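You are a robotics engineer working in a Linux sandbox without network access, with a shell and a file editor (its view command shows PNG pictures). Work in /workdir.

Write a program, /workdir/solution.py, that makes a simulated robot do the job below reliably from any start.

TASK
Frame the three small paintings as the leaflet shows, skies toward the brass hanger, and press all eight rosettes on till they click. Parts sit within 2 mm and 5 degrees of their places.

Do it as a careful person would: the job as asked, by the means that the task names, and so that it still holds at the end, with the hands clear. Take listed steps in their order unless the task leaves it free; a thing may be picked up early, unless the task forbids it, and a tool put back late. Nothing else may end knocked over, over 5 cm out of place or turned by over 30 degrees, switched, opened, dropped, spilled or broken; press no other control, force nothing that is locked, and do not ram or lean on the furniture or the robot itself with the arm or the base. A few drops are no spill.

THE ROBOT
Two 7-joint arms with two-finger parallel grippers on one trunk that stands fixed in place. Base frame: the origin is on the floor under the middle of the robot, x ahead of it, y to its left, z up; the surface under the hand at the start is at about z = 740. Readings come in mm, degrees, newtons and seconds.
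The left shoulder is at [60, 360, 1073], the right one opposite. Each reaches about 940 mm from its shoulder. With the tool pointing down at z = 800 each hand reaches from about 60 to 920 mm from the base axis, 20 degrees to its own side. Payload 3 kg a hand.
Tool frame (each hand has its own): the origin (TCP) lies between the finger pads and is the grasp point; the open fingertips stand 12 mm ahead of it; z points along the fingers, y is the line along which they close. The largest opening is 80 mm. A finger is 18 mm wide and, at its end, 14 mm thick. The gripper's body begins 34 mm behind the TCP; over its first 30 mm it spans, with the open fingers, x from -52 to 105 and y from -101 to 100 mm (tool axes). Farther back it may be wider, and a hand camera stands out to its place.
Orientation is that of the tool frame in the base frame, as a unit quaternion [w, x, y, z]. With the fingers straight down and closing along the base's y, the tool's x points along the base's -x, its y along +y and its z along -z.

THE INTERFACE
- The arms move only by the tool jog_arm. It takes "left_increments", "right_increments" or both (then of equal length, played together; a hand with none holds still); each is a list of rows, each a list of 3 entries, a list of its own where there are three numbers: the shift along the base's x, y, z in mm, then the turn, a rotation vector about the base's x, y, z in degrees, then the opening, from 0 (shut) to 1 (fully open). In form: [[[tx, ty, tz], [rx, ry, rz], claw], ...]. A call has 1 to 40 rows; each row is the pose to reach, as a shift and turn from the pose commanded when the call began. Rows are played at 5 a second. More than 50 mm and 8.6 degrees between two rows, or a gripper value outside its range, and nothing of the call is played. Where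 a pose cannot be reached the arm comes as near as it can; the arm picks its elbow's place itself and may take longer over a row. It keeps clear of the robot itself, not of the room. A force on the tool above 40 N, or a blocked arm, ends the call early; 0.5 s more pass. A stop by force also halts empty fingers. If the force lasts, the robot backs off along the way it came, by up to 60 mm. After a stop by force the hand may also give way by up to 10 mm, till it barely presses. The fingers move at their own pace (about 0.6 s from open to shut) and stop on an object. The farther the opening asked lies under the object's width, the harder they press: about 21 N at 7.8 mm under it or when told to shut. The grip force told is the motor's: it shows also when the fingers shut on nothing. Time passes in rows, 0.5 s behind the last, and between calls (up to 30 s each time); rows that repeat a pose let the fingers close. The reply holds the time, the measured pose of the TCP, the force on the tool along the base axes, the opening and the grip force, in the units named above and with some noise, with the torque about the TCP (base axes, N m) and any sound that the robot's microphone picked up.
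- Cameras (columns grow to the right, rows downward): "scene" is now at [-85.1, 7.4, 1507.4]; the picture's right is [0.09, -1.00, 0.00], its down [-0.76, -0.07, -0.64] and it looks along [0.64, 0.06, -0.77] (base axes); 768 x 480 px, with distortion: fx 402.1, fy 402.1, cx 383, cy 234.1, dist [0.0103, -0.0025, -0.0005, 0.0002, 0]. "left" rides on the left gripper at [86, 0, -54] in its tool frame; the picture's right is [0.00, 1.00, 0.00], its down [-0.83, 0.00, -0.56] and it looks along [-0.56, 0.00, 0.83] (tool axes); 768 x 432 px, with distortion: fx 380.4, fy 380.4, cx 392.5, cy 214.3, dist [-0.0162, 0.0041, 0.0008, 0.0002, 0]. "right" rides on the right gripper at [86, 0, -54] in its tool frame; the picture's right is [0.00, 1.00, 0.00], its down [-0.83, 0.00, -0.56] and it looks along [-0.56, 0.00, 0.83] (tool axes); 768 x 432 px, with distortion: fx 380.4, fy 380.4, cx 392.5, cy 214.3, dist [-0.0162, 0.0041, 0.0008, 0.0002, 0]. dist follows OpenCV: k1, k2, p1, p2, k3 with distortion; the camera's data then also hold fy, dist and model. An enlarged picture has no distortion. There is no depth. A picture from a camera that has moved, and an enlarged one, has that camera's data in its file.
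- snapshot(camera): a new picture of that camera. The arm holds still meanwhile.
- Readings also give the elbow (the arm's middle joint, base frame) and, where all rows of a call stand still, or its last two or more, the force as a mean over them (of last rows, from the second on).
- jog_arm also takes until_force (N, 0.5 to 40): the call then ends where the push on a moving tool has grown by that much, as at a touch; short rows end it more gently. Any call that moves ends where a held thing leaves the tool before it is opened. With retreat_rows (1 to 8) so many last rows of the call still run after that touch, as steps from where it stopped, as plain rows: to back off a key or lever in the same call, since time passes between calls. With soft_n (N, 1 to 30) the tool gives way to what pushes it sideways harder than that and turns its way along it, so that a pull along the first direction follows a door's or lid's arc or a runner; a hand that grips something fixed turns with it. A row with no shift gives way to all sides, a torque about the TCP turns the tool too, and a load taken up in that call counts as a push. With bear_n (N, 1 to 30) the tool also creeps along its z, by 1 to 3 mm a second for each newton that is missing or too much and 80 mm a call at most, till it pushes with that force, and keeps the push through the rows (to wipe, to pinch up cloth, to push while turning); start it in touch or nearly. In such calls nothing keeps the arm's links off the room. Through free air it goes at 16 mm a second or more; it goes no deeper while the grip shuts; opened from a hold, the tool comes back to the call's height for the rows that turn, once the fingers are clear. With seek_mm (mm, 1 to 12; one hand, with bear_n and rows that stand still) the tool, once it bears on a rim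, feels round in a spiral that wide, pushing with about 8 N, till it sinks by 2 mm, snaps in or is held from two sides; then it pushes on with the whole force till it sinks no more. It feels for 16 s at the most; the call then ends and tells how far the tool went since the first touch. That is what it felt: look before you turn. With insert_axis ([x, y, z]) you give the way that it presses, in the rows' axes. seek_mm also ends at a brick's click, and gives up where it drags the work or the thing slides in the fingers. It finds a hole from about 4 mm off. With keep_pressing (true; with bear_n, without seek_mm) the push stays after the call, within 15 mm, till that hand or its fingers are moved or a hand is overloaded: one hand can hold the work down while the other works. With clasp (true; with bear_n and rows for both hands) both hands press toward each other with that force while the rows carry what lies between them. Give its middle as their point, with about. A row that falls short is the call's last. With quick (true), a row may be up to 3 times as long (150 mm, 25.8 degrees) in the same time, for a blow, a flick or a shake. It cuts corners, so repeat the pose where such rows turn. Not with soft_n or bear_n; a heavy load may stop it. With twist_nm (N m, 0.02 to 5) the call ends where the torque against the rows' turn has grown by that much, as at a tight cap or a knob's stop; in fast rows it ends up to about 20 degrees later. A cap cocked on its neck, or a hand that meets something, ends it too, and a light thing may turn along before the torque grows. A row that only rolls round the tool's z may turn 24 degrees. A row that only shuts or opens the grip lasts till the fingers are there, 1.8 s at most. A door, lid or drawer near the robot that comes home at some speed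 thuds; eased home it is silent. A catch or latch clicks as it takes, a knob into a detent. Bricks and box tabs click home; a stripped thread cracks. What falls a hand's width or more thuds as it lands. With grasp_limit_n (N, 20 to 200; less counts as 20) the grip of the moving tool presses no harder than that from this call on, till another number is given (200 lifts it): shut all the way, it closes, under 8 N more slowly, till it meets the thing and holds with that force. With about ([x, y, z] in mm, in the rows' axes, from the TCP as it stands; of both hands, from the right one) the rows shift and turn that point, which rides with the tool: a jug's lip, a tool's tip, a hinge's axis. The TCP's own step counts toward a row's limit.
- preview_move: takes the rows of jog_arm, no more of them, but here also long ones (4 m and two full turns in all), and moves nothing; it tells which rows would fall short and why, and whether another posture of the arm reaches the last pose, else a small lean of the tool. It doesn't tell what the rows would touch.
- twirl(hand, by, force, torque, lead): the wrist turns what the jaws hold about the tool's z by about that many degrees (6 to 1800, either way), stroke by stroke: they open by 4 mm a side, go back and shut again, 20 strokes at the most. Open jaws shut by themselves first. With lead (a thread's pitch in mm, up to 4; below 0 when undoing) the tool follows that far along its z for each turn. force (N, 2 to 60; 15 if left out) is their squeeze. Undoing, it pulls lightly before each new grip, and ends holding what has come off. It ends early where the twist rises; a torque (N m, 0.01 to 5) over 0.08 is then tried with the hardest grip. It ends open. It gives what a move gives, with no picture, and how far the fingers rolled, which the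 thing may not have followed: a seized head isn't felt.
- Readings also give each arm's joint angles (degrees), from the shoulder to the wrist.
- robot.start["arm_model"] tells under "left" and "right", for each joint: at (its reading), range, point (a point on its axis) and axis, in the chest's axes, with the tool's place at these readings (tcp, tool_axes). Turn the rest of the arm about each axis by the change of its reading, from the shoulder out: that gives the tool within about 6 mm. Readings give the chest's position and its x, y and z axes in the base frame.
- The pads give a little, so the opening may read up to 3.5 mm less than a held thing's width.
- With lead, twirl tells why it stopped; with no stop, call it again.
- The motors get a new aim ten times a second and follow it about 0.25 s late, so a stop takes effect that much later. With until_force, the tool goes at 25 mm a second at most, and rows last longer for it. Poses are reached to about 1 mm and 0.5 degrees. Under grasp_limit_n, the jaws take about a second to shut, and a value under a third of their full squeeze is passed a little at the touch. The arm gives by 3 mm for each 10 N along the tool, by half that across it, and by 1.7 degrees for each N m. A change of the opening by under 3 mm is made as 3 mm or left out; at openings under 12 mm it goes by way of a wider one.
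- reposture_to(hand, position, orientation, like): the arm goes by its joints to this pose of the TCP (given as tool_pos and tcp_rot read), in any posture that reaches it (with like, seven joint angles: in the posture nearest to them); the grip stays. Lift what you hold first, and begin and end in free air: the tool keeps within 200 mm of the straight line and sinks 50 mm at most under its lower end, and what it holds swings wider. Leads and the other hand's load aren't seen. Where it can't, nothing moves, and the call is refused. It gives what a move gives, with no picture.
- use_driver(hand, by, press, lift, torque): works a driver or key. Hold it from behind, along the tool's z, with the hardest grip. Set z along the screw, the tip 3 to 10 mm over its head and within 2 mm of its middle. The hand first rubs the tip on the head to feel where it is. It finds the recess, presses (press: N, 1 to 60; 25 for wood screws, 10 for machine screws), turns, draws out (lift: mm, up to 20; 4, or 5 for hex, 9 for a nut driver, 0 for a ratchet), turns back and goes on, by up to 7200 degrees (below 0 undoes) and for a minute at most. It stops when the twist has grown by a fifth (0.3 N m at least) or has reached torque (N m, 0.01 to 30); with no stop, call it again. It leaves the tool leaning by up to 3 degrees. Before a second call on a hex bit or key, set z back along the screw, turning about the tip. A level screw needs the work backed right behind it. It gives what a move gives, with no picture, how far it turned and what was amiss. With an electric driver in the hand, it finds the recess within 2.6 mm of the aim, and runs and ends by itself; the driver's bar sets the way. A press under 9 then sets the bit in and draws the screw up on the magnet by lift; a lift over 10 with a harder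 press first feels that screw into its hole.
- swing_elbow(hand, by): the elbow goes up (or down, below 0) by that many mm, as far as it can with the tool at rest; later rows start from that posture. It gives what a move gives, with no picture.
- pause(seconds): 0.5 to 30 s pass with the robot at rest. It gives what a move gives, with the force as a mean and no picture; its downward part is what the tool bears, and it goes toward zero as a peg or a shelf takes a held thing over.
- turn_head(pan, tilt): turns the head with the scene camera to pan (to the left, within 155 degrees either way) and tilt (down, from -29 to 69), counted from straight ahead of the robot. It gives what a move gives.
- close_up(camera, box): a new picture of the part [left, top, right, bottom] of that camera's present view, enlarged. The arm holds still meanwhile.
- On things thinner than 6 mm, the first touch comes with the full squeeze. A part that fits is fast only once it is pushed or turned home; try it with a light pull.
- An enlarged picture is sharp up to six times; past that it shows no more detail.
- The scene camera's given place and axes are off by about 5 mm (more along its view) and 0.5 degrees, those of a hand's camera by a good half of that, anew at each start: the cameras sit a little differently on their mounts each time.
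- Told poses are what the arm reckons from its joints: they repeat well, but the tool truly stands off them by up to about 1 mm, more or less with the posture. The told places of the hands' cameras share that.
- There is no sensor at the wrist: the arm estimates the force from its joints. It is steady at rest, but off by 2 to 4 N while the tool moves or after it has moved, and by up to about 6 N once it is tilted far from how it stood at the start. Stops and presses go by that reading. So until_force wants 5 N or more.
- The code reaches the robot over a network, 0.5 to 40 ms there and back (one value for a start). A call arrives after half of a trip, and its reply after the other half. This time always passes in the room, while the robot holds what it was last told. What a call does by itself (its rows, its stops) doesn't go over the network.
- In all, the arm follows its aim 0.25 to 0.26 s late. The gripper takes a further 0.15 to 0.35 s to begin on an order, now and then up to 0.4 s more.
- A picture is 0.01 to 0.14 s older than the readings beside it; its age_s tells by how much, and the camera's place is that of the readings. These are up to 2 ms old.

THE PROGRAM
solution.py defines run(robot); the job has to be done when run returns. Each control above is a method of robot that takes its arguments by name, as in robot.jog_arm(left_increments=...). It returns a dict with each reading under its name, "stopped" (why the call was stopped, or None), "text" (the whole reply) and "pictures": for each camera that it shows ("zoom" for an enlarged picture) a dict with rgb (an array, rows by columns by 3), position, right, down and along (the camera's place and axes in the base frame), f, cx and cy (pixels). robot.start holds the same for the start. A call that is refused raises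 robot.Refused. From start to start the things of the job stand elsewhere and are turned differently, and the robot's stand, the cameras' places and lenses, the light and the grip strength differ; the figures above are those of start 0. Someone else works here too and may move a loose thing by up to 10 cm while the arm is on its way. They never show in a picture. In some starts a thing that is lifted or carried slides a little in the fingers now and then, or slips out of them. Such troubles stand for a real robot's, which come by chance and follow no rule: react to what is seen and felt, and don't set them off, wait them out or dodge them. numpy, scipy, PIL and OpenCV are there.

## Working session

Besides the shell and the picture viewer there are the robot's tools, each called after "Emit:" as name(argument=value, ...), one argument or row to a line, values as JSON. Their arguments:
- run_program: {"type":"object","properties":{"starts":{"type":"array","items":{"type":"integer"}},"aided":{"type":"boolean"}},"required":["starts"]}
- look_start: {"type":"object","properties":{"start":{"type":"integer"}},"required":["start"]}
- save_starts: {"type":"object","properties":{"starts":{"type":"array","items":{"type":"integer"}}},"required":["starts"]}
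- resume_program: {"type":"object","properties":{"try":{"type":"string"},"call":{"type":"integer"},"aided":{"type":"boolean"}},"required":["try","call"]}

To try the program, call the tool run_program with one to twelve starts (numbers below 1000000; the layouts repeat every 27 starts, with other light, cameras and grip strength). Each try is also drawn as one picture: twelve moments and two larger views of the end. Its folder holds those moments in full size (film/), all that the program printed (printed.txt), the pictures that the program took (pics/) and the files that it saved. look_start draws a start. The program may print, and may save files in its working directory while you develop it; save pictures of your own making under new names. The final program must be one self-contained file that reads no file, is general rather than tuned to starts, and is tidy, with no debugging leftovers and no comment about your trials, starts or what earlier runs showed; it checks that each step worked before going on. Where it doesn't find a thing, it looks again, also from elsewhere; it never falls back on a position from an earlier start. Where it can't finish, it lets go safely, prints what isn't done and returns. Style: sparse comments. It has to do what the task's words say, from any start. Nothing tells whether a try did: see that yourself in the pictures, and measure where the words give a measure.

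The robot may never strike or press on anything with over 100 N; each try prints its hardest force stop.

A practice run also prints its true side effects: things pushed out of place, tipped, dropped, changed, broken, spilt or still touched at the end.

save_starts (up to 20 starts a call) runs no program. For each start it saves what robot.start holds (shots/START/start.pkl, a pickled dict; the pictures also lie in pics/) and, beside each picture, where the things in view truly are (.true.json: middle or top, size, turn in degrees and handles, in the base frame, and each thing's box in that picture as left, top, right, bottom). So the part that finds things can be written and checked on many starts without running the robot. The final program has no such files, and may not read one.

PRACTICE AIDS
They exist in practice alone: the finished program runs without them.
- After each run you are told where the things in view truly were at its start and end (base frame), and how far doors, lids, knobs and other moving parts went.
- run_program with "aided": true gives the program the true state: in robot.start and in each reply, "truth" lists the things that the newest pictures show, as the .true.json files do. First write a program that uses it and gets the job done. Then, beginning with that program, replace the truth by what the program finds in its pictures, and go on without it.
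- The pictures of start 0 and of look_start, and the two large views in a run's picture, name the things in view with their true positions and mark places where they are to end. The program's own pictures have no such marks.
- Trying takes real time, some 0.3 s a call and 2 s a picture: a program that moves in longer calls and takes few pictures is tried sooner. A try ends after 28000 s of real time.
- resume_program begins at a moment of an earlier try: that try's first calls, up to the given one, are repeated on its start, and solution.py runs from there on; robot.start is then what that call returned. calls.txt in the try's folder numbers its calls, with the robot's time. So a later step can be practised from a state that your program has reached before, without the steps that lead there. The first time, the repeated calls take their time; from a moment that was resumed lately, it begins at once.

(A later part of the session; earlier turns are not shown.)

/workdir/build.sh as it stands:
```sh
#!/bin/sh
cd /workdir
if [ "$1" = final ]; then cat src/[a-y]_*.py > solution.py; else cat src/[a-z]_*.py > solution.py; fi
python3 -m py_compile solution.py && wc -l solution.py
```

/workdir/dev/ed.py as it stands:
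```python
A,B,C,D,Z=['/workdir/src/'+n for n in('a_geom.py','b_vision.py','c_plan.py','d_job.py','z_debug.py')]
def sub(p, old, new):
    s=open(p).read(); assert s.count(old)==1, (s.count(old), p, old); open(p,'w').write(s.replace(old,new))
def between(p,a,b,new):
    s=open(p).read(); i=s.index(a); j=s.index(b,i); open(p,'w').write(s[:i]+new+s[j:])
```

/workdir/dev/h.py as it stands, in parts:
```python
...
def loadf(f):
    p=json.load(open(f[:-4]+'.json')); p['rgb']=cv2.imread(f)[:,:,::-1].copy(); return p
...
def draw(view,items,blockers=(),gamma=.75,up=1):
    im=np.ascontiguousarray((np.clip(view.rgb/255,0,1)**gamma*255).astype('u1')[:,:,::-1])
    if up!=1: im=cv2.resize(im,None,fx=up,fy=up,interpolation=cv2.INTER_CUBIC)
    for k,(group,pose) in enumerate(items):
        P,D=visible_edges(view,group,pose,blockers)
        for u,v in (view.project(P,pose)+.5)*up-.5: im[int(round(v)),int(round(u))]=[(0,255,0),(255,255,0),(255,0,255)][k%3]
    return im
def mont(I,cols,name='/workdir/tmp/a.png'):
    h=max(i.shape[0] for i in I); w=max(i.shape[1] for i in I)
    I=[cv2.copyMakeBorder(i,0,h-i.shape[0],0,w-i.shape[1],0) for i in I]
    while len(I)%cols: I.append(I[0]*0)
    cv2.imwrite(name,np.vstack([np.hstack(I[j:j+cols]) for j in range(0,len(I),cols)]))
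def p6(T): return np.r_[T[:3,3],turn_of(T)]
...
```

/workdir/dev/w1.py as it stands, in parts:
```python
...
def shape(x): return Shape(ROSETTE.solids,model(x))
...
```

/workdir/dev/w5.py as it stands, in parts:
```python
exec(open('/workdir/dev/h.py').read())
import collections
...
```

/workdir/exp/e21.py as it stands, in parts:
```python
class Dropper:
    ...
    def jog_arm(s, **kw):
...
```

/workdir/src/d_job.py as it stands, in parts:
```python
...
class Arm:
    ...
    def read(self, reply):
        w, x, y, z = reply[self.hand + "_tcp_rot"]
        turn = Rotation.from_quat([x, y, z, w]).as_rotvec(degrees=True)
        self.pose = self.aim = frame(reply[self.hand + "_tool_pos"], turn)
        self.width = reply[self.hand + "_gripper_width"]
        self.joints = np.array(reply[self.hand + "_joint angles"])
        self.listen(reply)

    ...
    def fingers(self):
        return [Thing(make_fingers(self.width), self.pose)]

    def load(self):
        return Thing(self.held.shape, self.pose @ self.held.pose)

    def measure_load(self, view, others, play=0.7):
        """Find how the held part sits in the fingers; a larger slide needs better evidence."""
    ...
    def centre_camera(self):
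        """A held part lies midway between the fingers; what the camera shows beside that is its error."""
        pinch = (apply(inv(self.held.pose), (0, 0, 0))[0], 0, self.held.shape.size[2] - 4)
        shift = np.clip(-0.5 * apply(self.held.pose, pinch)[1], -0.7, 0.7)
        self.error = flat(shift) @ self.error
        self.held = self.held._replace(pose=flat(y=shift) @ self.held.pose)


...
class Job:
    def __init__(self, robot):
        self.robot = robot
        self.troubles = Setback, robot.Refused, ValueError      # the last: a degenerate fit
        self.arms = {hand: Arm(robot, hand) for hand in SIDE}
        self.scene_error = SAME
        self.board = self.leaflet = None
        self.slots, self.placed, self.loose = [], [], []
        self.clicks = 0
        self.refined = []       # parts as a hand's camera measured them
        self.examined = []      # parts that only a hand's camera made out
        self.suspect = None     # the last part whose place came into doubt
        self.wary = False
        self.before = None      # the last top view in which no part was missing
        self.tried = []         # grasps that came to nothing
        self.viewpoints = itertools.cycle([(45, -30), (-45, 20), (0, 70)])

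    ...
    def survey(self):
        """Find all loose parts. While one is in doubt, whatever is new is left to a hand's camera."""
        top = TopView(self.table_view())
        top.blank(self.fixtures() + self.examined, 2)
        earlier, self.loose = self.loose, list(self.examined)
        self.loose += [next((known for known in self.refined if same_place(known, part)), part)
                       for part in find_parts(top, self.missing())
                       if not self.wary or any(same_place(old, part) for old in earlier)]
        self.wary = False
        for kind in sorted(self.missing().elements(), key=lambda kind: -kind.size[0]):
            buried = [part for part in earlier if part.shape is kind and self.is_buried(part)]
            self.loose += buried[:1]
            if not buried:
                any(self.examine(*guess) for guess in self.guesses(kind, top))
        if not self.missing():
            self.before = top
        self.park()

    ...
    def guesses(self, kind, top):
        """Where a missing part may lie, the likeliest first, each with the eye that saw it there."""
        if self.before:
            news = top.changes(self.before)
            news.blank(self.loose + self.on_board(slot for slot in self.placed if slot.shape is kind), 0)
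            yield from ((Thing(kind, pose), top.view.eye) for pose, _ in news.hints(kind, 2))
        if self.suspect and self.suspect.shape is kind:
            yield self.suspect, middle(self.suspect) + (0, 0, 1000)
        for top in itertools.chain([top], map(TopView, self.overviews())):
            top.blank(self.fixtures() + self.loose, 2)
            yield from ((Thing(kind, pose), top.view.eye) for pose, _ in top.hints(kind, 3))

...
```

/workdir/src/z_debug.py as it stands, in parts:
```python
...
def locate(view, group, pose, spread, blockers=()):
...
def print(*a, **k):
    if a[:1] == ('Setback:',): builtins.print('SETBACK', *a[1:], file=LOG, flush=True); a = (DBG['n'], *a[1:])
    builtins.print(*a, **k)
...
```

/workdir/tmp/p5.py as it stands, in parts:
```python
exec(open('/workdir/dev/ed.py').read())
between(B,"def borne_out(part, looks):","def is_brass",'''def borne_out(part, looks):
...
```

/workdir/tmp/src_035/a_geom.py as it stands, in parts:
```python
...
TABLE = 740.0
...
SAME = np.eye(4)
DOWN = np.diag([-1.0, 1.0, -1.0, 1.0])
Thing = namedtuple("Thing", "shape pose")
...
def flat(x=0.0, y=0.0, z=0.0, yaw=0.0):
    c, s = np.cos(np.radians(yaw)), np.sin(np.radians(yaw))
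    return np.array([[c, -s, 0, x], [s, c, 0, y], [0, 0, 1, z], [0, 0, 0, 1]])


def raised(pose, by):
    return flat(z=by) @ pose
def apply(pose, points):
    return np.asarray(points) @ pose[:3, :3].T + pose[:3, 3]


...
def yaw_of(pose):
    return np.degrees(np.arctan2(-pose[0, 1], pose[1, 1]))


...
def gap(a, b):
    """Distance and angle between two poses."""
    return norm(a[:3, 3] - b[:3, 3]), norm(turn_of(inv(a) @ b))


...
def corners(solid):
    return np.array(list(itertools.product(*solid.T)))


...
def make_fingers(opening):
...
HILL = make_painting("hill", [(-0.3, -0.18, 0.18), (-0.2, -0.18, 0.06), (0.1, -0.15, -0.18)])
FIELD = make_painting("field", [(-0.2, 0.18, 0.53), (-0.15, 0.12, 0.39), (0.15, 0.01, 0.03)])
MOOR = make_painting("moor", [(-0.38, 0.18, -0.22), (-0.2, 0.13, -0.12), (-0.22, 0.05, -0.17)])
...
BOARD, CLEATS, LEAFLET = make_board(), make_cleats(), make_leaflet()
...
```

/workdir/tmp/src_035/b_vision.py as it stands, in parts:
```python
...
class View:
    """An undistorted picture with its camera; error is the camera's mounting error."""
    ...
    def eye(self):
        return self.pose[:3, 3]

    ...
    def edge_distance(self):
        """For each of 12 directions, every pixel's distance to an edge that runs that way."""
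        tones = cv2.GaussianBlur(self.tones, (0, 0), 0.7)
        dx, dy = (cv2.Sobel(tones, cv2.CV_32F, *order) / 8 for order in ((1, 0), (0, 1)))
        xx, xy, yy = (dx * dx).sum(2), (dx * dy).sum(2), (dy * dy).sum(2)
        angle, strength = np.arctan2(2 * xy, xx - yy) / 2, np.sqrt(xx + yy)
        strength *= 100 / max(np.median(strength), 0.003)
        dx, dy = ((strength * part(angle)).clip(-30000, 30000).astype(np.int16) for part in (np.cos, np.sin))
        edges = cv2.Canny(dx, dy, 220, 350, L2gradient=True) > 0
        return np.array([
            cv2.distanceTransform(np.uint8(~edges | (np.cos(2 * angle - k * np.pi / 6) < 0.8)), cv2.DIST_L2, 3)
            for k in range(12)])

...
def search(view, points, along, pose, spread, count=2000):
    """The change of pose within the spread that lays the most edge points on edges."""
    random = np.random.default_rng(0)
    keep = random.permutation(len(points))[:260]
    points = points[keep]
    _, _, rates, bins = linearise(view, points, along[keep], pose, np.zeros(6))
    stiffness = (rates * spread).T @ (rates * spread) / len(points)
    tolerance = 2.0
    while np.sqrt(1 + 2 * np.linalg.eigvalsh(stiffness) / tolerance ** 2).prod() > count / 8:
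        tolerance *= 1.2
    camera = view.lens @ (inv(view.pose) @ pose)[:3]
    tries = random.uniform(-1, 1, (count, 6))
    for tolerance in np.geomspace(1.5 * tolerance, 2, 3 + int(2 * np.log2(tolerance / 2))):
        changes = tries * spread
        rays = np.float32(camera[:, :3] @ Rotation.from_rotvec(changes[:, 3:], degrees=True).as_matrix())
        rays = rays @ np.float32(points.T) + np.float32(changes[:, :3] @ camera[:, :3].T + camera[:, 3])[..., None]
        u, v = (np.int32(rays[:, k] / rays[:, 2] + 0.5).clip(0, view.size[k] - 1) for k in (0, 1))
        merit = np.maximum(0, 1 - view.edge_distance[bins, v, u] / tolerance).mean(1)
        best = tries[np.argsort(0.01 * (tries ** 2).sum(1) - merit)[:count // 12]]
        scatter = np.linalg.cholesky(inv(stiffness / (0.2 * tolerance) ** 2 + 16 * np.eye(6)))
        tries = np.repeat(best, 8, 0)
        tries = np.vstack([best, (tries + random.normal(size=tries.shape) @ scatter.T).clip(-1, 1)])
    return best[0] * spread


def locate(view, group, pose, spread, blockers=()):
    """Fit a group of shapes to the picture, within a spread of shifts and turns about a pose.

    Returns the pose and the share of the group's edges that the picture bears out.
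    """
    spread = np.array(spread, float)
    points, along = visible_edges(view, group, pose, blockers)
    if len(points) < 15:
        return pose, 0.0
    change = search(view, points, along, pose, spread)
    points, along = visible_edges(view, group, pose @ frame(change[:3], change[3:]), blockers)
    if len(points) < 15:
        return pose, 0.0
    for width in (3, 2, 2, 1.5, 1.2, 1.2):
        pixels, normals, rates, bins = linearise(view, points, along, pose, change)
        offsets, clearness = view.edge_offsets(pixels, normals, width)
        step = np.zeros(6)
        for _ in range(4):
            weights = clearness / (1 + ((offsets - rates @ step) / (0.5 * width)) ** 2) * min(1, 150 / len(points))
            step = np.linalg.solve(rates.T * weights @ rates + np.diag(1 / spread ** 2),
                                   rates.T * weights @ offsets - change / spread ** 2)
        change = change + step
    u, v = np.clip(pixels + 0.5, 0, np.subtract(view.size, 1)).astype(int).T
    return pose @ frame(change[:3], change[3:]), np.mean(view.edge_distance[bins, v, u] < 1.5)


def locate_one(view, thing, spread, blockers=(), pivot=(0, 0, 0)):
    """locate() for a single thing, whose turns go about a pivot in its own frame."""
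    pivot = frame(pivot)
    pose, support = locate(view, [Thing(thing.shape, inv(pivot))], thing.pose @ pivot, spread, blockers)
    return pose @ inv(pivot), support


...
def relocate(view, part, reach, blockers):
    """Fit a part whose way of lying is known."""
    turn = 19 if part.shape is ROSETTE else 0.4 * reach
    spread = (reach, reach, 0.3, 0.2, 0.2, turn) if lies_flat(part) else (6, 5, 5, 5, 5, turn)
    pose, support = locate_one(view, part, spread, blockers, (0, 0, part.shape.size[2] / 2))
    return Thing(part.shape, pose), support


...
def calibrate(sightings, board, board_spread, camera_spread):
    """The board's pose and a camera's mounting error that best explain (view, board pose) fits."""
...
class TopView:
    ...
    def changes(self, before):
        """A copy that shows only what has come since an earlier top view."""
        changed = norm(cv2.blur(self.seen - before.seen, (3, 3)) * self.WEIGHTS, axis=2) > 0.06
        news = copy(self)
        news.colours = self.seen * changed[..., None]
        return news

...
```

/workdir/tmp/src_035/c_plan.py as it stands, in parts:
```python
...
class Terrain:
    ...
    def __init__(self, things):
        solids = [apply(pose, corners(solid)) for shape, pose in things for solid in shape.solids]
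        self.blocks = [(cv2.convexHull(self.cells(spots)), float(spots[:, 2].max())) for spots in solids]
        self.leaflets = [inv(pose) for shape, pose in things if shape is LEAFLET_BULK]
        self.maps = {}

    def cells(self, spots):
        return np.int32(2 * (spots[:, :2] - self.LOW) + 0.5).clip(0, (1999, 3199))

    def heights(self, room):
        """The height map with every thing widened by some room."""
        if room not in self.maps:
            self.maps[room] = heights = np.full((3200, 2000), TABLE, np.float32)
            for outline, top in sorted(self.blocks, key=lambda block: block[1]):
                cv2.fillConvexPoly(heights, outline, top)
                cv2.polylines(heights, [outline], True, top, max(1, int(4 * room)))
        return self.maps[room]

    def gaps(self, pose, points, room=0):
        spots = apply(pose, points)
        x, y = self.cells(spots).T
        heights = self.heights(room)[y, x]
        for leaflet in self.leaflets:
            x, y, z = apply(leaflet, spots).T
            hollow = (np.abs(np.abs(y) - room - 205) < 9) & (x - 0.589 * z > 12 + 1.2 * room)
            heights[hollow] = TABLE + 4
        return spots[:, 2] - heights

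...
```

```bash
cd /workdir && ls dev exp tmp | head -120; cat dev/h.py | head -60
```

```text
dev:
base.py
base2.py
ed.py
ev.sh
h.py
h0.py
lg.sh
m.py
mb.py
ml.py
mont.py
st.py
t1.py
t2.py
t3.py
t4.py
t5.py
t6.py
t7.py
t8.py
tr.py
u1.py
u10.py
u11.py
u12.py
u13.py
u14.py
u2.py
u3.py
u4.py
u5.py
u6.py
u7.py
u8.py
u9.py
v1.py
w1.py
w2.py
w3.py
w4.py
w5.py
w6.py

exp:
base.py
e1.py
e2.py
e20.py
e21.py
e22.py
e23.py
e24.py
e25.py
e3.py
e4.py
tmp.py

tmp:
a.png
b.png
cal.pkl
final_v1.py
h0.pkl
lay.pkl
m0.png
m1.png
m2.png
m3.png
m4.png
o1
o2
p.py
p1.py
p2.py
p3.py
p4.py
p5.py
ros.pkl
sol_009.py
src_016
src_028
src_035
u7a.txt
u7b.txt
u7c.txt
u7d.txt
import sys,json,glob,time,os
src=''.join(open(f).read() for f in sorted(glob.glob('/workdir/src/[a-y]_*.py')))
exec(compile(src,'core','exec'))
np.set_printoptions(precision=2,suppress=True,linewidth=200)
def loadf(f):
    p=json.load(open(f[:-4]+'.json')); p['rgb']=cv2.imread(f)[:,:,::-1].copy(); return p
def load(run,i):
    run=glob.glob(f'/workdir/runs/{run}*')[0] if not os.path.isdir(f'/workdir/runs/{run}') else f'/workdir/runs/{run}'
    return loadf(sorted(glob.glob(f'{run}/pics/{int(i):03d}_*.png'))[0])
def draw(view,items,blockers=(),gamma=.75,up=1):
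    im=np.ascontiguousarray((np.clip(view.rgb/255,0,1)**gamma*255).astype('u1')[:,:,::-1])
    if up!=1: im=cv2.resize(im,None,fx=up,fy=up,interpolation=cv2.INTER_CUBIC)
    for k,(group,pose) in enumerate(items):
        P,D=visible_edges(view,group,pose,blockers)
        for u,v in (view.project(P,pose)+.5)*up-.5: im[int(round(v)),int(round(u))]=[(0,255,0),(255,255,0),(255,0,255)][k%3]
    return im
def mont(I,cols,name='/workdir/tmp/a.png'):
    h=max(i.shape[0] for i in I); w=max(i.shape[1] for i in I)
    I=[cv2.copyMakeBorder(i,0,h-i.shape[0],0,w-i.shape[1],0) for i in I]
    while len(I)%cols: I.append(I[0]*0)
    cv2.imwrite(name,np.vstack([np.hstack(I[j:j+cols]) for j in range(0,len(I),cols)]))
def p6(T): return np.r_[T[:3,3],turn_of(T)]
def kind_of(t):
    n=t['name']
    return HILL if 'hill' in n else FIELD if 'field' in n else MOOR if 'moor' in n else LONG_RAIL if 'long' in n else SHORT_RAIL if 'short' in n else ROSETTE if 'rosette' in n else None
def true_thing(t):
    k=kind_of(t); return Thing(k,flat(t['centre'][0],t['centre'][1],TABLE,t['yaw']+(90 if k in PAINTINGS else 18 if k is ROSETTE else 0)))
def alone(shape): return [Thing(shape, SAME)]
import pickle
def fits(run):
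    f=open(f'/workdir/runs/{run}/fits.pkl','rb')
    while True:
        try: yield pickle.load(f)
        except EOFError: return
_J={}
def pic_of(run,d):
    if run not in _J: _J[run]=[(f,json.load(open(f))) for f in sorted(glob.glob(f'/workdir/runs/{run}/pics/*.json'))]
    c=[(abs(int(os.path.basename(f).split('_')[0])-d['call']*1.06),f) for f,j in _J[run] if 'position' in j and norm(np.array(j['position'])-d['told'][:3,3])<0.02 and abs(j['f']-d['lens'][0,0])<0.1]
    v=View(loadf(min(c)[1][:-5]+'.png')); v.pose=d['cam']; return v
```

```bash
cd /workdir && python3 - <<'EOF'
exec(open('/workdir/dev/ed.py').read())
sub(C, '''        solids = [apply(pose, corners(solid)) for shape, pose in things for solid in shape.solids]
        self.blocks = [(cv2.convexHull(self.cells(spots)), float(spots[:, 2].max())) for spots in solids]
''', '''        solids = [apply(pose, corners(solid)) for shape, pose in things for solid in shape.solids]
        solids.sort(key=lambda spots: spots[:, 2].max())
        self.outlines = [cv2.convexHull(self.cells(spots)) for spots in solids]
        self.tops = np.array([TABLE, *(spots[:, 2].max() for spots in solids)])
''')
between(C, '''    def heights(self, room):''', '''    def gaps(self''', '''    def highest(self, room):
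        """For each cell, which of the tops is the highest there, with every thing widened by some room."""
        if room not in self.maps:
            self.maps[room] = cells = np.zeros((3200, 2000), np.min_scalar_type(len(self.tops)))
            for index, outline in enumerate(self.outlines, 1):
                cv2.fillConvexPoly(cells, outline, index)
                cv2.polylines(cells, [outline], True, index, max(1, int(4 * room)))
        return self.maps[room]

''')
sub(C, "heights = self.heights(room)[y, x]", "heights = self.tops[self.highest(room)[y, x]]")
sub(B, '''"""For each of 12 directions, every pixel's distance to an edge that runs that way."""''',
       '''"""For each of 12 directions, the distance to an edge that runs that way, in quarter pixels."""''')
sub(B, '''        return np.array([
            cv2.distanceTransform(np.uint8(~edges | (np.cos(2 * angle - k * np.pi / 6) < 0.8)), cv2.DIST_L2, 3)
            for k in range(12)])
''', '''        others = (np.uint8(~edges | (np.cos(2 * angle - k * np.pi / 6) < 0.8)) for k in range(12))
        return np.array([np.uint8(4 * cv2.distanceTransform(mask, cv2.DIST_L2, 3).clip(0, 63) + 0.5)
                         for mask in others])
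''')
sub(B, "1 - view.edge_distance[bins, v, u] / tolerance", "1 - view.edge_distance[bins, v, u] / (4 * tolerance)")
sub(B, "view.edge_distance[bins, v, u] < 1.5", "view.edge_distance[bins, v, u] < 6")
sub(B, '''        """A copy that shows only what has come since an earlier top view."""
        changed = norm(cv2.blur(self.seen - before.seen, (3, 3))''', '''        """A copy that shows only what has come since some earlier colours were seen."""
        changed = norm(cv2.blur(self.seen - before, (3, 3))''')
sub(D, "self.before = top\n", "self.before = top.seen\n")
sub(D, "if self.before:", "if self.before is not None:")
sub(D, "# the last top view in which no part was missing", "# the table's colours when no part was missing")
EOF
grep -n "edge_distance\|\.heights\|\.blocks\|\.before" src/*.py; python3 dev/mem.py
```

```text
src/b_vision.py:42:    def edge_distance(self):
src/b_vision.py:116:        merit = np.maximum(0, 1 - view.edge_distance[bins, v, u] / (4 * tolerance)).mean(1)
src/b_vision.py:147:    return pose @ frame(change[:3], change[3:]), np.mean(view.edge_distance[bins, v, u] < 6)
src/d_job.py:197:        self.before = None      # the table's colours when no part was missing
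src/d_job.py:275:            self.before = top.seen
src/d_job.py:289:        if self.before is not None:
src/d_job.py:290:            news = top.changes(self.before)
python                 RssAnon 4 RssFile 7 VmHWM 11
imports                RssAnon 43 RssFile 48 VmHWM 92
[(480, 768, 3), (480, 768, 3)]
(1752, 674)
stitch                 RssAnon 77 RssFile 53 VmHWM 155
top                    RssAnon 77 RssFile 54 VmHWM 155
edges 0.27             RssAnon 127 RssFile 55 VmHWM 209
parts 17 2.30          RssAnon 127 RssFile 58 VmHWM 209
[ 609.82  509.49   90.58  540.37  406.25  100.09  795.2   630.7     5.56  801.4   446.39    1.11  733.86  356.06    1.93  722.72  522.98  159.07  386.33  -67.11  -18.69  486.08  156.69  -34.25
  492.32 -190.84  -68.25]
choose -0.64 1.19      RssAnon 139 RssFile 58 VmHWM 209
[np.float64(1.03), np.float64(1.0), np.float64(1.93), np.float64(1.03), np.float64(0.73), np.float64(0.78), np.float64(0.81), np.float64(0.6)]
aside 2.77             RssAnon 146 RssFile 58 VmHWM 209
168
```

```bash
cd /workdir && sed -n 120,153p runs/036_start58/calls.txt | tr '\n' ';'; ls runs/036_start58/pics/*.png | tail -24 | xargs -n1 basename | tr '\n' ' '; grep -v "jog_arm$\|snapshot$\|close_up$" runs/036_start57/calls.txt | head -30 | tr '\n' ';'
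```

```text
120 195.8 s snapshot;121 196.9 s jog_arm;122 196.9 s snapshot;123 197.9 s jog_arm;124 197.9 s snapshot;125 199.0 s jog_arm;126 199.0 s snapshot;127 200.1 s jog_arm;128 201.2 s jog_arm;129 202.3 s jog_arm;130 202.3 s snapshot;131 203.5 s jog_arm;132 204.4 s jog_arm;133 206.3 s jog_arm;134 207.4 s jog_arm;135 207.4 s snapshot;136 208.6 s jog_arm;137 209.7 s jog_arm;138 211.5 s jog_arm;139 212.8 s jog_arm;140 212.8 s snapshot;141 218.7 s jog_arm;142 219.4 s jog_arm;143 219.4 s snapshot;144 220.5 s jog_arm;145 226.2 s jog_arm;146 229.5 s jog_arm;147 230.8 s reposture_to;148 230.8 s close_up;149 230.8 s close_up;150 240.2 s jog_arm;151 240.3 s snapshot;152 251.7 s jog_arm;153 251.7 s snapshot;095_right.png 098_right.png 103_right.png 108_right.png 111_right.png 115_right.png 121_right.png 127_zoom.png 128_zoom.png 132_right.png 135_right.png 140_right.png 144_right.png 147_right.png 149_right.png 151_right.png 155_right.png 161_right.png 166_right.png 170_right.png 176_zoom.png 177_zoom.png 179_left.png 182_left.png 16 37.2 s reposture_to;26 64.0 s reposture_to;60 115.2 s reposture_to;118 202.4 s reposture_to;139 245.9 s reposture_to;216 403.3 s reposture_to;245 460.8 s reposture_to;276 517.5 s reposture_to;331 616.4 s reposture_to;456 834.6 s reposture_to;559 998.7 s reposture_to;582 1045.3 s reposture_to;
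```

```bash
cd /workdir && python3 - <<'EOF'
exec(open('/workdir/dev/h.py').read())
I=[]
for n in (140,144,147,151,155,161):
    im=cv2.imread(glob.glob(f'runs/036_start58/pics/{n}_*.png')[0]); im=((im/255)**.7*255).astype('u1')
    cv2.putText(im,str(n),(5,25),0,.8,(0,255,0),2); I.append(im)
mont(I,2)
EOF
```

```text
(no output)
```

View /workdir/tmp/a.png

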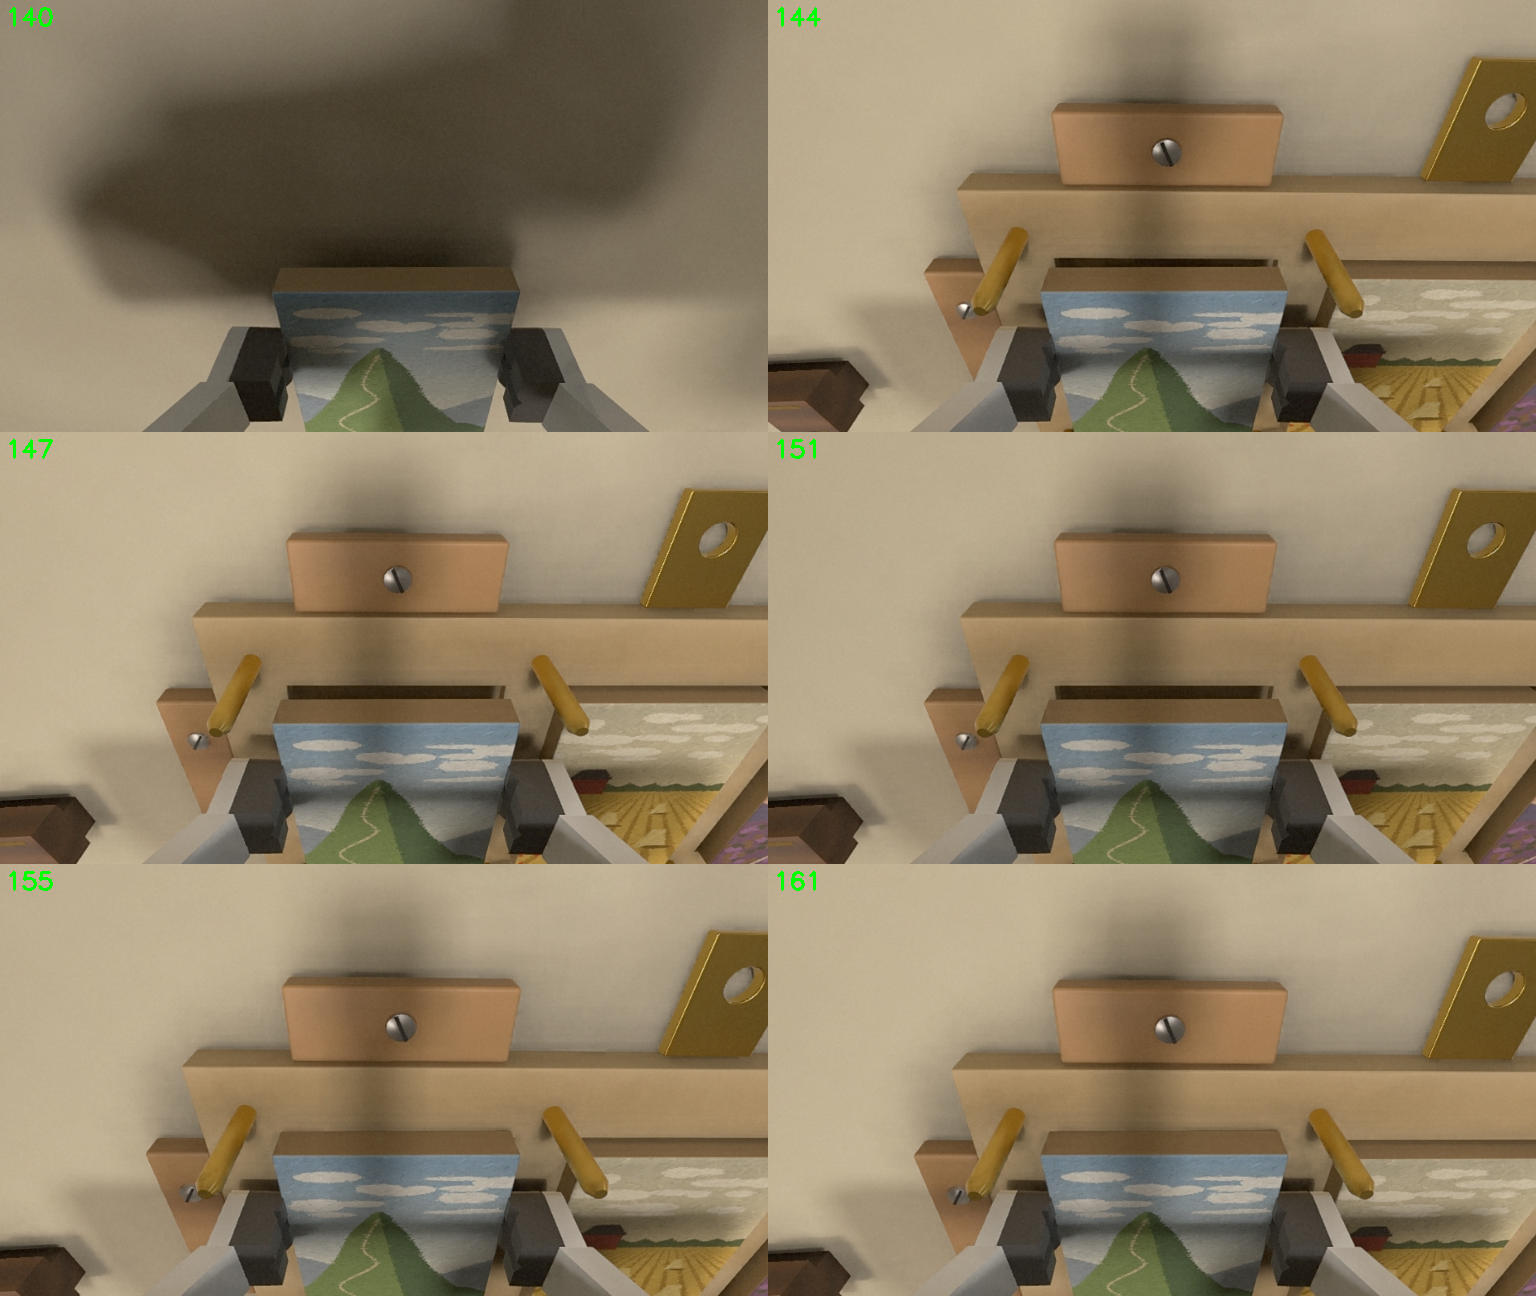

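```bash
cd /workdir && ./build.sh && (nohup sh -c 'for i in $(seq 1 400); do ps -eo rss,cmd --sort=-rss | head -4 | cut -c1-60 | tr "\n" " "; free -m | sed -n 2p; sleep 15; done' > tmp/memlog.txt 2>&1 &) ; echo ok
```

```text
1878 solution.py
ok
```

Emit:
run_program(
  starts=[57,58,61],
  aided=true,
)

```text
start 57: the program ran to its end; ended at 994 s after 648 calls; force stops 0; side effects: none; picture: runs/037_start57/film.png
truly, at the start (base frame, mm): small hill painting middle [506.0, 102.0, 744.0], turned 31.0 degrees; small field painting middle [469.0, -96.0, 744.0], turned 72.0 degrees; small moor painting middle [688.0, -286.0, 744.0], turned -138.0 degrees; long frame rail middle [556.0, 395.0, 749.0], turned -91.0 degrees; long frame rail middle [492.0, 448.0, 749.0], turned -83.0 degrees; short frame rail middle [767.0, 262.0, 749.0], turned 19.0 degrees; short frame rail middle [710.0, 357.0, 749.0], turned 0.0 degrees; short frame rail middle [744.0, 401.0, 749.0], turned -4.0 degrees; short frame rail middle [758.0, 527.0, 749.0], turned -75.0 degrees; brass rosette middle [570.0, -242.0, 747.0], turned 158.0 degrees; brass rosette middle [729.0, -181.0, 747.0], turned 63.0 degrees; brass rosette middle [874.0, -314.0, 747.0], turned -162.0 degrees; brass rosette middle [902.0, -231.0, 747.0], turned 169.0 degrees; brass rosette middle [812.0, 148.0, 747.0], turned -173.0 degrees; brass rosette middle [547.0, -129.0, 747.0], turned 146.0 degrees; brass rosette middle [640.0, -141.0, 747.0], turned 40.0 degrees
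truly, at the end (base frame, mm): small hill painting middle [660.0, 156.0, 750.0], turned -90.0 degrees; small field painting middle [660.0, 81.0, 750.0], turned -90.0 degrees; small moor painting middle [661.0, 5.0, 750.0], turned -90.0 degrees; long frame rail middle [610.0, 80.0, 758.0], turned -90.0 degrees; long frame rail middle [710.0, 81.0, 758.0], turned -90.0 degrees; short frame rail middle [660.0, 43.0, 758.0], turned 0.0 degrees; short frame rail middle [660.0, 118.0, 758.0], turned 0.0 degrees; short frame rail middle [660.0, 193.0, 758.0], turned 0.0 degrees; short frame rail middle [660.0, -32.0, 758.0], turned 0.0 degrees; brass rosette middle [610.0, 118.0, 774.0], turned 177.0 degrees; brass rosette middle [610.0, 43.0, 774.0], turned 74.0 degrees; brass rosette middle [710.0, 43.0, 774.0], turned -161.0 degrees; brass rosette middle [710.0, -32.0, 774.0], turned 125.0 degrees; brass rosette middle [710.0, 118.0, 774.0], turned 162.0 degrees; brass rosette middle [610.0, 193.0, 774.0], turned 161.0 degrees; brass rosette middle [610.0, -32.0, 774.0], turned 17.0 degrees
71 the moor painting is not where it was
The frame is assembled.

start 58: the program ran to its end; ended at 951 s after 569 calls; force stops 0; side effects: none; picture: runs/037_start58/film.png
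truly, at the start (base frame, mm): small hill painting middle [855.0, -315.0, 744.0], turned 170.0 degrees; small field painting middle [468.0, -70.0, 744.0], turned 52.0 degrees; small moor painting middle [727.0, -463.0, 744.0], turned -122.0 degrees; long frame rail middle [442.0, 258.0, 749.0], turned -95.0 degrees; long frame rail middle [622.0, 369.0, 749.0], turned -85.0 degrees; short frame rail middle [538.0, 373.0, 749.0], turned -108.0 degrees; short frame rail middle [860.0, 523.0, 749.0], turned 10.0 degrees; short frame rail middle [773.0, 301.0, 749.0], turned -4.0 degrees; short frame rail middle [871.0, 411.0, 749.0], turned -10.0 degrees; brass rosette middle [780.0, 91.0, 747.0], turned 171.0 degrees; brass rosette middle [542.0, -218.0, 747.0], turned 176.0 degrees; brass rosette middle [571.0, -257.0, 747.0], turned 23.0 degrees; brass rosette middle [402.0, -287.0, 747.0], turned -29.0 degrees; brass rosette middle [614.0, -279.0, 747.0], turned -55.0 degrees; brass rosette middle [570.0, -145.0, 747.0], turned -143.0 degrees; brass rosette middle [594.0, -373.0, 747.0], turned -135.0 degrees
truly, at the end (base frame, mm): small hill painting middle [661.0, 106.0, 750.0], turned -90.0 degrees; small field painting middle [660.0, 31.0, 750.0], turned -90.0 degrees; small moor painting middle [660.0, -44.0, 750.0], turned -90.0 degrees; long frame rail middle [610.0, 31.0, 758.0], turned -90.0 degrees; long frame rail middle [711.0, 31.0, 758.0], turned -90.0 degrees; short frame rail middle [660.0, -7.0, 758.0], turned 0.0 degrees; short frame rail middle [660.0, 143.0, 758.0], turned 0.0 degrees; short frame rail middle [660.0, -82.0, 758.0], turned 0.0 degrees; short frame rail middle [661.0, 68.0, 758.0], turned 0.0 degrees; brass rosette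 middle [710.0, 68.0, 774.0], turned 160.0 degrees; brass rosette middle [710.0, -82.0, 774.0], turned 162.0 degrees; brass rosette middle [710.0, -7.0, 774.0], turned 18.0 degrees; brass rosette middle [610.0, -7.0, 774.0], turned -6.0 degrees; brass rosette middle [610.0, -82.0, 774.0], turned -54.0 degrees; brass rosette middle [710.0, 143.0, 774.0], turned -51.0 degrees; brass rosette middle [610.0, 143.0, 774.0], turned -145.0 degrees
179 the short rail does not lie as it seemed to
199 the short rail slipped out of the fingers
The frame is assembled.

start 61: the program ran to its end; ended at 894 s after 598 calls; force stops 0; side effects: none; picture: runs/037_start61/film.png
truly, at the start (base frame, mm): small hill painting middle [389.0, -65.0, 744.0], turned -109.0 degrees; small field painting middle [495.0, -188.0, 744.0], turned -158.0 degrees; small moor painting middle [488.0, 158.0, 744.0], turned -124.0 degrees; long frame rail middle [543.0, 407.0, 749.0], turned 100.0 degrees; long frame rail middle [613.0, 510.0, 749.0], turned -90.0 degrees; short frame rail middle [737.0, 358.0, 749.0], turned 2.0 degrees; short frame rail middle [804.0, 448.0, 749.0], turned 1.0 degrees; short frame rail middle [726.0, 524.0, 749.0], turned -21.0 degrees; short frame rail middle [798.0, 632.0, 749.0], turned -174.0 degrees; brass rosette middle [624.0, -44.0, 747.0], turned 110.0 degrees; brass rosette middle [615.0, -132.0, 747.0], turned 36.0 degrees; brass rosette middle [815.0, 49.0, 747.0], turned 117.0 degrees; brass rosette middle [652.0, -198.0, 747.0], turned 124.0 degrees; brass rosette middle [559.0, 38.0, 747.0], turned 114.0 degrees; brass rosette middle [836.0, -133.0, 747.0], turned -177.0 degrees; brass rosette middle [602.0, 16.0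, 747.0], turned -143.0 degrees
truly, at the end (base frame, mm): small hill painting middle [660.0, 255.0, 750.0], turned -90.0 degrees; small field painting middle [660.0, 180.0, 750.0], turned -90.0 degrees; small moor painting middle [661.0, 106.0, 750.0], turned -90.0 degrees; long frame rail middle [610.0, 180.0, 758.0], turned 90.0 degrees; long frame rail middle [710.0, 180.0, 758.0], turned -90.0 degrees; short frame rail middle [661.0, 68.0, 758.0], turned 0.0 degrees; short frame rail middle [660.0, 218.0, 758.0], turned 0.0 degrees; short frame rail middle [660.0, 143.0, 758.0], turned 0.0 degrees; short frame rail middle [659.0, 293.0, 758.0], turned -180.0 degrees; brass rosette middle [610.0, 217.0, 774.0], turned 118.0 degrees; brass rosette middle [710.0, 218.0, 774.0], turned 55.0 degrees; brass rosette middle [710.0, 143.0, 774.0], turned 93.0 degrees; brass rosette middle [611.0, 67.0, 774.0], turned 138.0 degrees; brass rosette middle [710.0, 293.0, 774.0], turned 123.0 degrees; brass rosette middle [711.0, 68.0, 774.0], turned 161.0 degrees; brass rosette middle [610.0, 292.0, 774.0], turned -59.0 degrees
The frame is assembled.
```

```bash
cd /workdir && pkill -f "seq 1 400"; sort -k1,1n tmp/memlog.txt | awk '{print $3}' | sort -n | tail -2; ls runs/036_start58/pics/*.png | head -24 | xargs -n1 basename | tr '\n' ' '; cat > dev/x1.py <<'EOF'
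exec(open('/workdir/dev/h.py').read())
run='036_start58'
rs=[int(os.path.basename(f)[:3]) for f in sorted(glob.glob(f'runs/{run}/pics/*_right.png'))]
print(rs)
fs=sorted(glob.glob(f'runs/{run}/pics/*_right.png'))
board=flat(660,29.5,740)
mount=np.eye(4); mount[:3,3]=(86,0,-54); mount[:3,:3]=np.array([[0,1,0],[-0.83,0,-0.56],[-0.56,0,0.83]]).T; mount[:3,:3]=Rotation.from_matrix(mount[:3,:3]).as_matrix()
S=[]
for f in fs[:5]:
    v=View(loadf(f)); tool=v.told@inv(mount)
    seen,q=locate_one(v,Thing(BOARD,board),(25,25,14,.6,.6,2),[Thing(make_fingers(80),tool)])
    print(f[-13:],q,p6(tool))
    if q>.6: S.append((v,seen))
board,err=calibrate(S[:3],board,(30,30,3),(2.5,2.5,5,.3,.3,.3)); print(p6(board),p6(err))
placed=[Thing(FIELD,flat(0,0,6)),Thing(MOOR,flat(0,-75,6))]
I=[]
for n in (135,140,144,147,149,151,155,161):
    v=View(loadf(f'runs/{run}/pics/{n}_right.png'),err); tool=v.told@inv(mount)
    fing=[Thing(make_fingers(57),tool)]
    print(n,'tool',p6(tool@DOWN))
    if n<140: continue
    guess=flat(*(tool[:3,3]-(0,0,16)),yaw_of(tool))
    res=[]
    for x in (-8,-4,0,4,8):
        pose,q=locate_one(v,Thing(HILL,guess@flat(x)),(5,.7,2,.7,3,.7),fing,(0,0,5))
        res.append((q,pose)); 
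    for q,pose in sorted(res,key=lambda r:-r[0])[:3]: print('    q %.2f'%q,p6(inv(pose)@tool@DOWN),'at',pose[:3,3])
    q,pose=max(res,key=lambda r:r[0])
    b,qb=locate(v,[Thing(BOARD,SAME),*placed],board,(4,4,1.2,.3,.3,1),fing+[Thing(HILL,pose)])
    print('    board %.2f'%qb,p6(b))
    I.append(draw(v,[([Thing(HILL,SAME)],pose),([Thing(BOARD,SAME),*placed],b)],fing)[150:,150:650])
mont(I[:6],3)
EOF
python3 dev/x1.py
```

```text
298980
298980
000_left.png 000_right.png 000_scene.png 004_zoom.png 005_zoom.png 006_zoom.png 011_left.png 014_left.png 016_left.png 024_right.png 027_right.png 029_right.png 034_zoom.png 035_zoom.png 036_zoom.png 037_zoom.png 039_zoom.png 042_right.png 045_right.png 050_right.png 054_right.png 056_right.png 058_right.png 060_right.png [0, 24, 27, 29, 42, 45, 50, 54, 56, 58, 60, 65, 71, 81, 84, 89, 93, 95, 98, 103, 108, 111, 115, 121, 132, 135, 140, 144, 147, 149, 151, 155, 161, 166, 170]
000_right.png 0.7897574123989218 [ 522.39 -278.06 1031.06   -0.03  179.7    -0.14]
024_right.png 0.9206349206349206 [610.56  36.23 901.    -5.81 179.44  -0.25]
027_right.png 0.9175627240143369 [ 651.31  -10.49  901.44  114.17 -138.95    0.13]
029_right.png 0.9023941068139963 [707.53  16.58 900.82 175.18 -41.11  -0.58]
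042_right.png 0.0 [ 723.46 -461.04  827.06   49.84  172.61    0.5 ]
[660.31  30.68 740.     0.     0.    -0.04] [-1.89 -0.5  -1.33  0.09  0.31 -0.2 ]
135 tool [ 851.4  -333.73  777.24   -0.13    0.33   79.45]
140 tool [ 851.83 -332.27  769.76    0.09    0.68   79.46]
    q 0.52 [-11.36   0.34  17.66   0.43   1.    -0.14] at [ 854.24 -320.98  752.22]
    q 0.47 [-5.88  0.18 17.53  0.83  0.59 -0.14] at [ 853.19 -326.49  752.25]
    q 0.47 [-9.2   0.27 16.38  0.4  -1.75 -0.11] at [ 853.63 -323.89  753.04]
    board 0.00 [660.31  30.68 740.     0.     0.    -0.04]
144 tool [ 681.34  106.34  771.47   -0.6     0.2  -179.94]
    q 0.49 [-10.7    0.42  17.42   0.24  -0.14  -0.19] at [670.57 106.82 754.1 ]
    q 0.46 [ 3.61  0.54 17.13 -0.39 -0.61 -0.  ] at [685.02 106.8  754.36]
    q 0.46 [ 3.62  0.53 17.11 -0.39 -0.62  0.01] at [685.03 106.8  754.37]
    board 0.93 [659.98  31.37 740.13  -0.13   0.07  -0.18]
147 tool [ 680.94  106.3   773.44    2.5    -1.39 -179.61]
    q 0.48 [ 4.7   0.47 17.53  0.11  0.08 -0.13] at [686.1  106.58 756.03]
    q 0.46 [-7.03  0.43 17.51  0.24  0.06 -0.21] at [674.39 106.45 755.75]
    q 0.45 [-7.4   0.18 17.69  0.56  0.66  0.08] at [673.84 106.34 755.63]
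    board 0.92 [660.1   31.35 740.34  -0.13   0.12  -0.13]
149 tool [ 681.03  106.31  773.36    2.48   -1.38 -179.61]
    q 0.47 [-10.95   0.3   17.51   0.52   0.25  -0.12] at [670.49 106.41 755.6 ]
    q 0.46 [ 4.62  0.47 17.53  0.12  0.14 -0.14] at [686.08 106.59 755.94]
    q 0.42 [-7.54  0.03 17.77  0.77  0.83  0.23] at [673.72 106.29 755.49]
    board 0.95 [660.28  31.36 740.33  -0.14   0.07  -0.1 ]
151 tool [ 681.03  106.31  773.36    2.48   -1.37 -179.61]
    q 0.49 [ 4.58  0.43 17.54  0.18  0.27 -0.12] at [686.01 106.57 755.92]
    q 0.47 [-5.31 -0.37 16.41  0.96 -2.03  0.69] at [676.77 106.   756.64]
    q 0.44 [-6.93  0.32 17.42  0.42 -0.09 -0.1 ] at [674.6  106.43 755.74]
    board 0.92 [660.19  31.37 740.29  -0.12   0.1   -0.11]
155 tool [ 681.4   106.52  765.95    2.91   -1.07 -179.62]
    q 0.49 [-10.95   0.26  17.52   0.57   0.44  -0.1 ] at [670.89 106.65 748.16]
    q 0.47 [ 0.06  0.46 17.53  0.04  0.44 -0.08] at [681.89 106.78 748.42]
    q 0.47 [ 0.07  0.47 17.51  0.02  0.43 -0.08] at [681.91 106.79 748.44]
    board 0.96 [660.02  31.03 740.33  -0.21   0.09  -0.11]
161 tool [ 682.01  106.83  765.83    4.01   -1.64 -179.3 ]
    q 0.51 [-10.86   0.16  17.44   0.93   0.87  -0.14] at [671.67 106.8  748.07]
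    q 0.50 [ 4.73  0.31 17.56  0.38  1.11  0.07] at [687.18 106.98 748.39]
    q 0.46 [ 1.23  0.32 17.46  0.42  0.89 -0.03] at [683.75 106.98 748.4 ]
    board 0.90 [659.88  31.33 740.1   -0.15   0.07  -0.06]
```

```bash
cd /workdir && cat >> dev/x1.py <<'EOF'
print('-----')
class R: 
    Refused=KeyError; start=pickle.load(open('/workdir/shots/44/start.pkl','rb'))
arm=Arm(R(),'right'); arm.error=err; arm.width=57
v=View(loadf(f'runs/{run}/pics/135_right.png'),err); tool=v.told@inv(mount)
seen,q=relocate(v,Thing(HILL,flat(855,-315,740,260)),8,[Thing(make_fingers(74),tool)]); print('on table',q,p6(seen.pose))
I=[]
_l=locate_one
def locate_one(view,thing,spread,*a):
    pose,q=_l(view,thing,spread,*a); print('      spread',spread[0],'q %.2f'%q,p6(inv(pose)@arm.pose@DOWN)); return pose,q
for n in (140,144,147,149,151,155,161):
    v=View(loadf(f'runs/{run}/pics/{n}_right.png'),arm.error); arm.pose=v.told@inv(mount)
    if n==140: arm.held=Thing(HILL,inv(flat(20,0,16.2)@DOWN@flat(yaw=180))) if 0 else Thing(HILL,inv(min((flat(s,0,16.2,f)@DOWN for s in(20,-20) for f in(0,180)),key=lambda g:sum(gap(arm.pose@inv(g),seen.pose)))))
    arm.measure_load(v,[Thing(BOARD,board)],play=2 if n==140 else .7)
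    if n==140: arm.centre_camera()
    print(n,p6(inv(arm.held.pose)@DOWN),'at',p6(arm.load().pose))
    I.append(draw(v,[([Thing(HILL,SAME)],arm.load().pose)],arm.fingers(),up=2)[480:,480:1120])
mont(I[:6],2)
EOF
python3 dev/x1.py | sed -n '/-----/,$p'
```

```text
-----
on table 0.881578947368421 [ 855.55 -313.98  739.72   -0.05   -0.05 -100.17]
      spread 0.2 q 0.28 [ 19.76  -0.09  16.42  -0.07   0.1  179.99]
      spread 5 q 0.87 [ 18.78  -0.41  17.33  -0.01   0.54 179.74]
140 [ 18.78  -0.17  17.33  -0.01   0.54 179.74] at [ 855.29 -313.94  752.3    -0.46   -0.2  -100.28]
      spread 0.2 q 0.74 [ 18.82  -0.14  17.41   0.05   0.52 179.77]
      spread 5 q 0.94 [ 18.68  -0.15  17.71  -1.08   0.48 179.79]
144 [ 18.68  -0.15  17.71  -1.08   0.48 179.79] at [662.33 106.53 754.12   0.43   1.07   0.26]
      spread 0.2 q 0.89 [ 18.65  -0.14  17.73  -1.09   0.48 179.75]
147 [ 18.65  -0.14  17.73  -1.09   0.48 179.75] at [662.57 106.06 755.42  -0.59  -0.9    0.61]
      spread 0.2 q 0.88 [ 18.65  -0.14  17.72  -1.09   0.51 179.74]
149 [ 18.65  -0.14  17.72  -1.09   0.51 179.74] at [662.66 106.07 755.36  -0.56  -0.88   0.62]
      spread 0.2 q 0.89 [ 18.64  -0.14  17.72  -1.1    0.51 179.74]
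151 [ 18.64  -0.14  17.72  -1.1    0.51 179.74] at [662.66 106.07 755.35  -0.56  -0.88   0.62]
      spread 0.2 q 0.93 [ 18.6   -0.14  17.71  -1.13   0.47 179.78]
155 [ 18.6   -0.14  17.71  -1.13   0.47 179.78] at [663.16 106.35 747.87  -0.38  -1.14   0.57]
      spread 0.2 q 0.93 [ 18.55  -0.16  17.71  -1.29   0.41 179.82]
161 [ 18.55  -0.16  17.71  -1.29   0.41 179.82] at [664.01 106.47 747.57  -0.79  -1.74   0.82]
```

```bash
cd /workdir && cat exp.sh && cat > exp/e30.py <<'EOF'
def experiment(robot):
    print(robot.start['text'][:900])
    print([(j['range']) for j in robot.start['arm_model']['right']['joints']] if 'arm_model' in robot.start else list(robot.start))
    def show(r): print(r['right_tool_pos'], r['right_tcp_rot'], r['right_joint angles'], r['right_force'], r['stopped'], [l for l in r['text'].split('\n') if not l.startswith(('left', 'right', 'chest', 'head', 'time'))])
    for d in ([0,0,0],[-3,0,0],[-6,0,0],[0,0,10]):
        print(d, robot.r.preview_move(right_increments=[[d,[0,0,0],0]])['text'][:300])
    for d in ([0,0,0],[-3,0,0],[0,0,5]):
        show(robot.jog_arm(right_increments=[[d,[0,0,0],0]]*3, until_force=8))
    for d in ([0,0,0],[-3,0,0]):
        show(robot.jog_arm(right_increments=[[d,[0,0,0],0]]*3))
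EOF
./exp.sh exp/e30.py; python3 -c "
import pickle; s=pickle.load(open('shots/44/start.pkl','rb')); m=s['arm_model']['right']; print(m.keys() if isinstance(m,dict) else m); print([j['range'] for j in m['joints']])"
```

```text
#!/bin/sh
cd /workdir
cat src/[a-y]_*.py src/z_debug.py "$1" > solution.py
cat >> solution.py <<'F'

def run(robot):
    try: experiment(Spy(robot))
    except Exception: log(traceback.format_exc()); print('EXC', traceback.format_exc()[-300:])
F
python3 -m py_compile solution.py
dict_keys(['at', 'range', 'point', 'axis', 'slides', 'tcp', 'tool_axes'])Traceback (most recent call last):
  File "<string>", line 2, in <module>
    import pickle; s=pickle.load(open('shots/44/start.pkl','rb')); m=s['arm_model']['right']; print(m.keys() if isinstance(m,dict) else m); print([j['range'] for j in m['joints']])
                                                                                                                                                                       ~^^^^^^^^^^
KeyError: 'joints'
```

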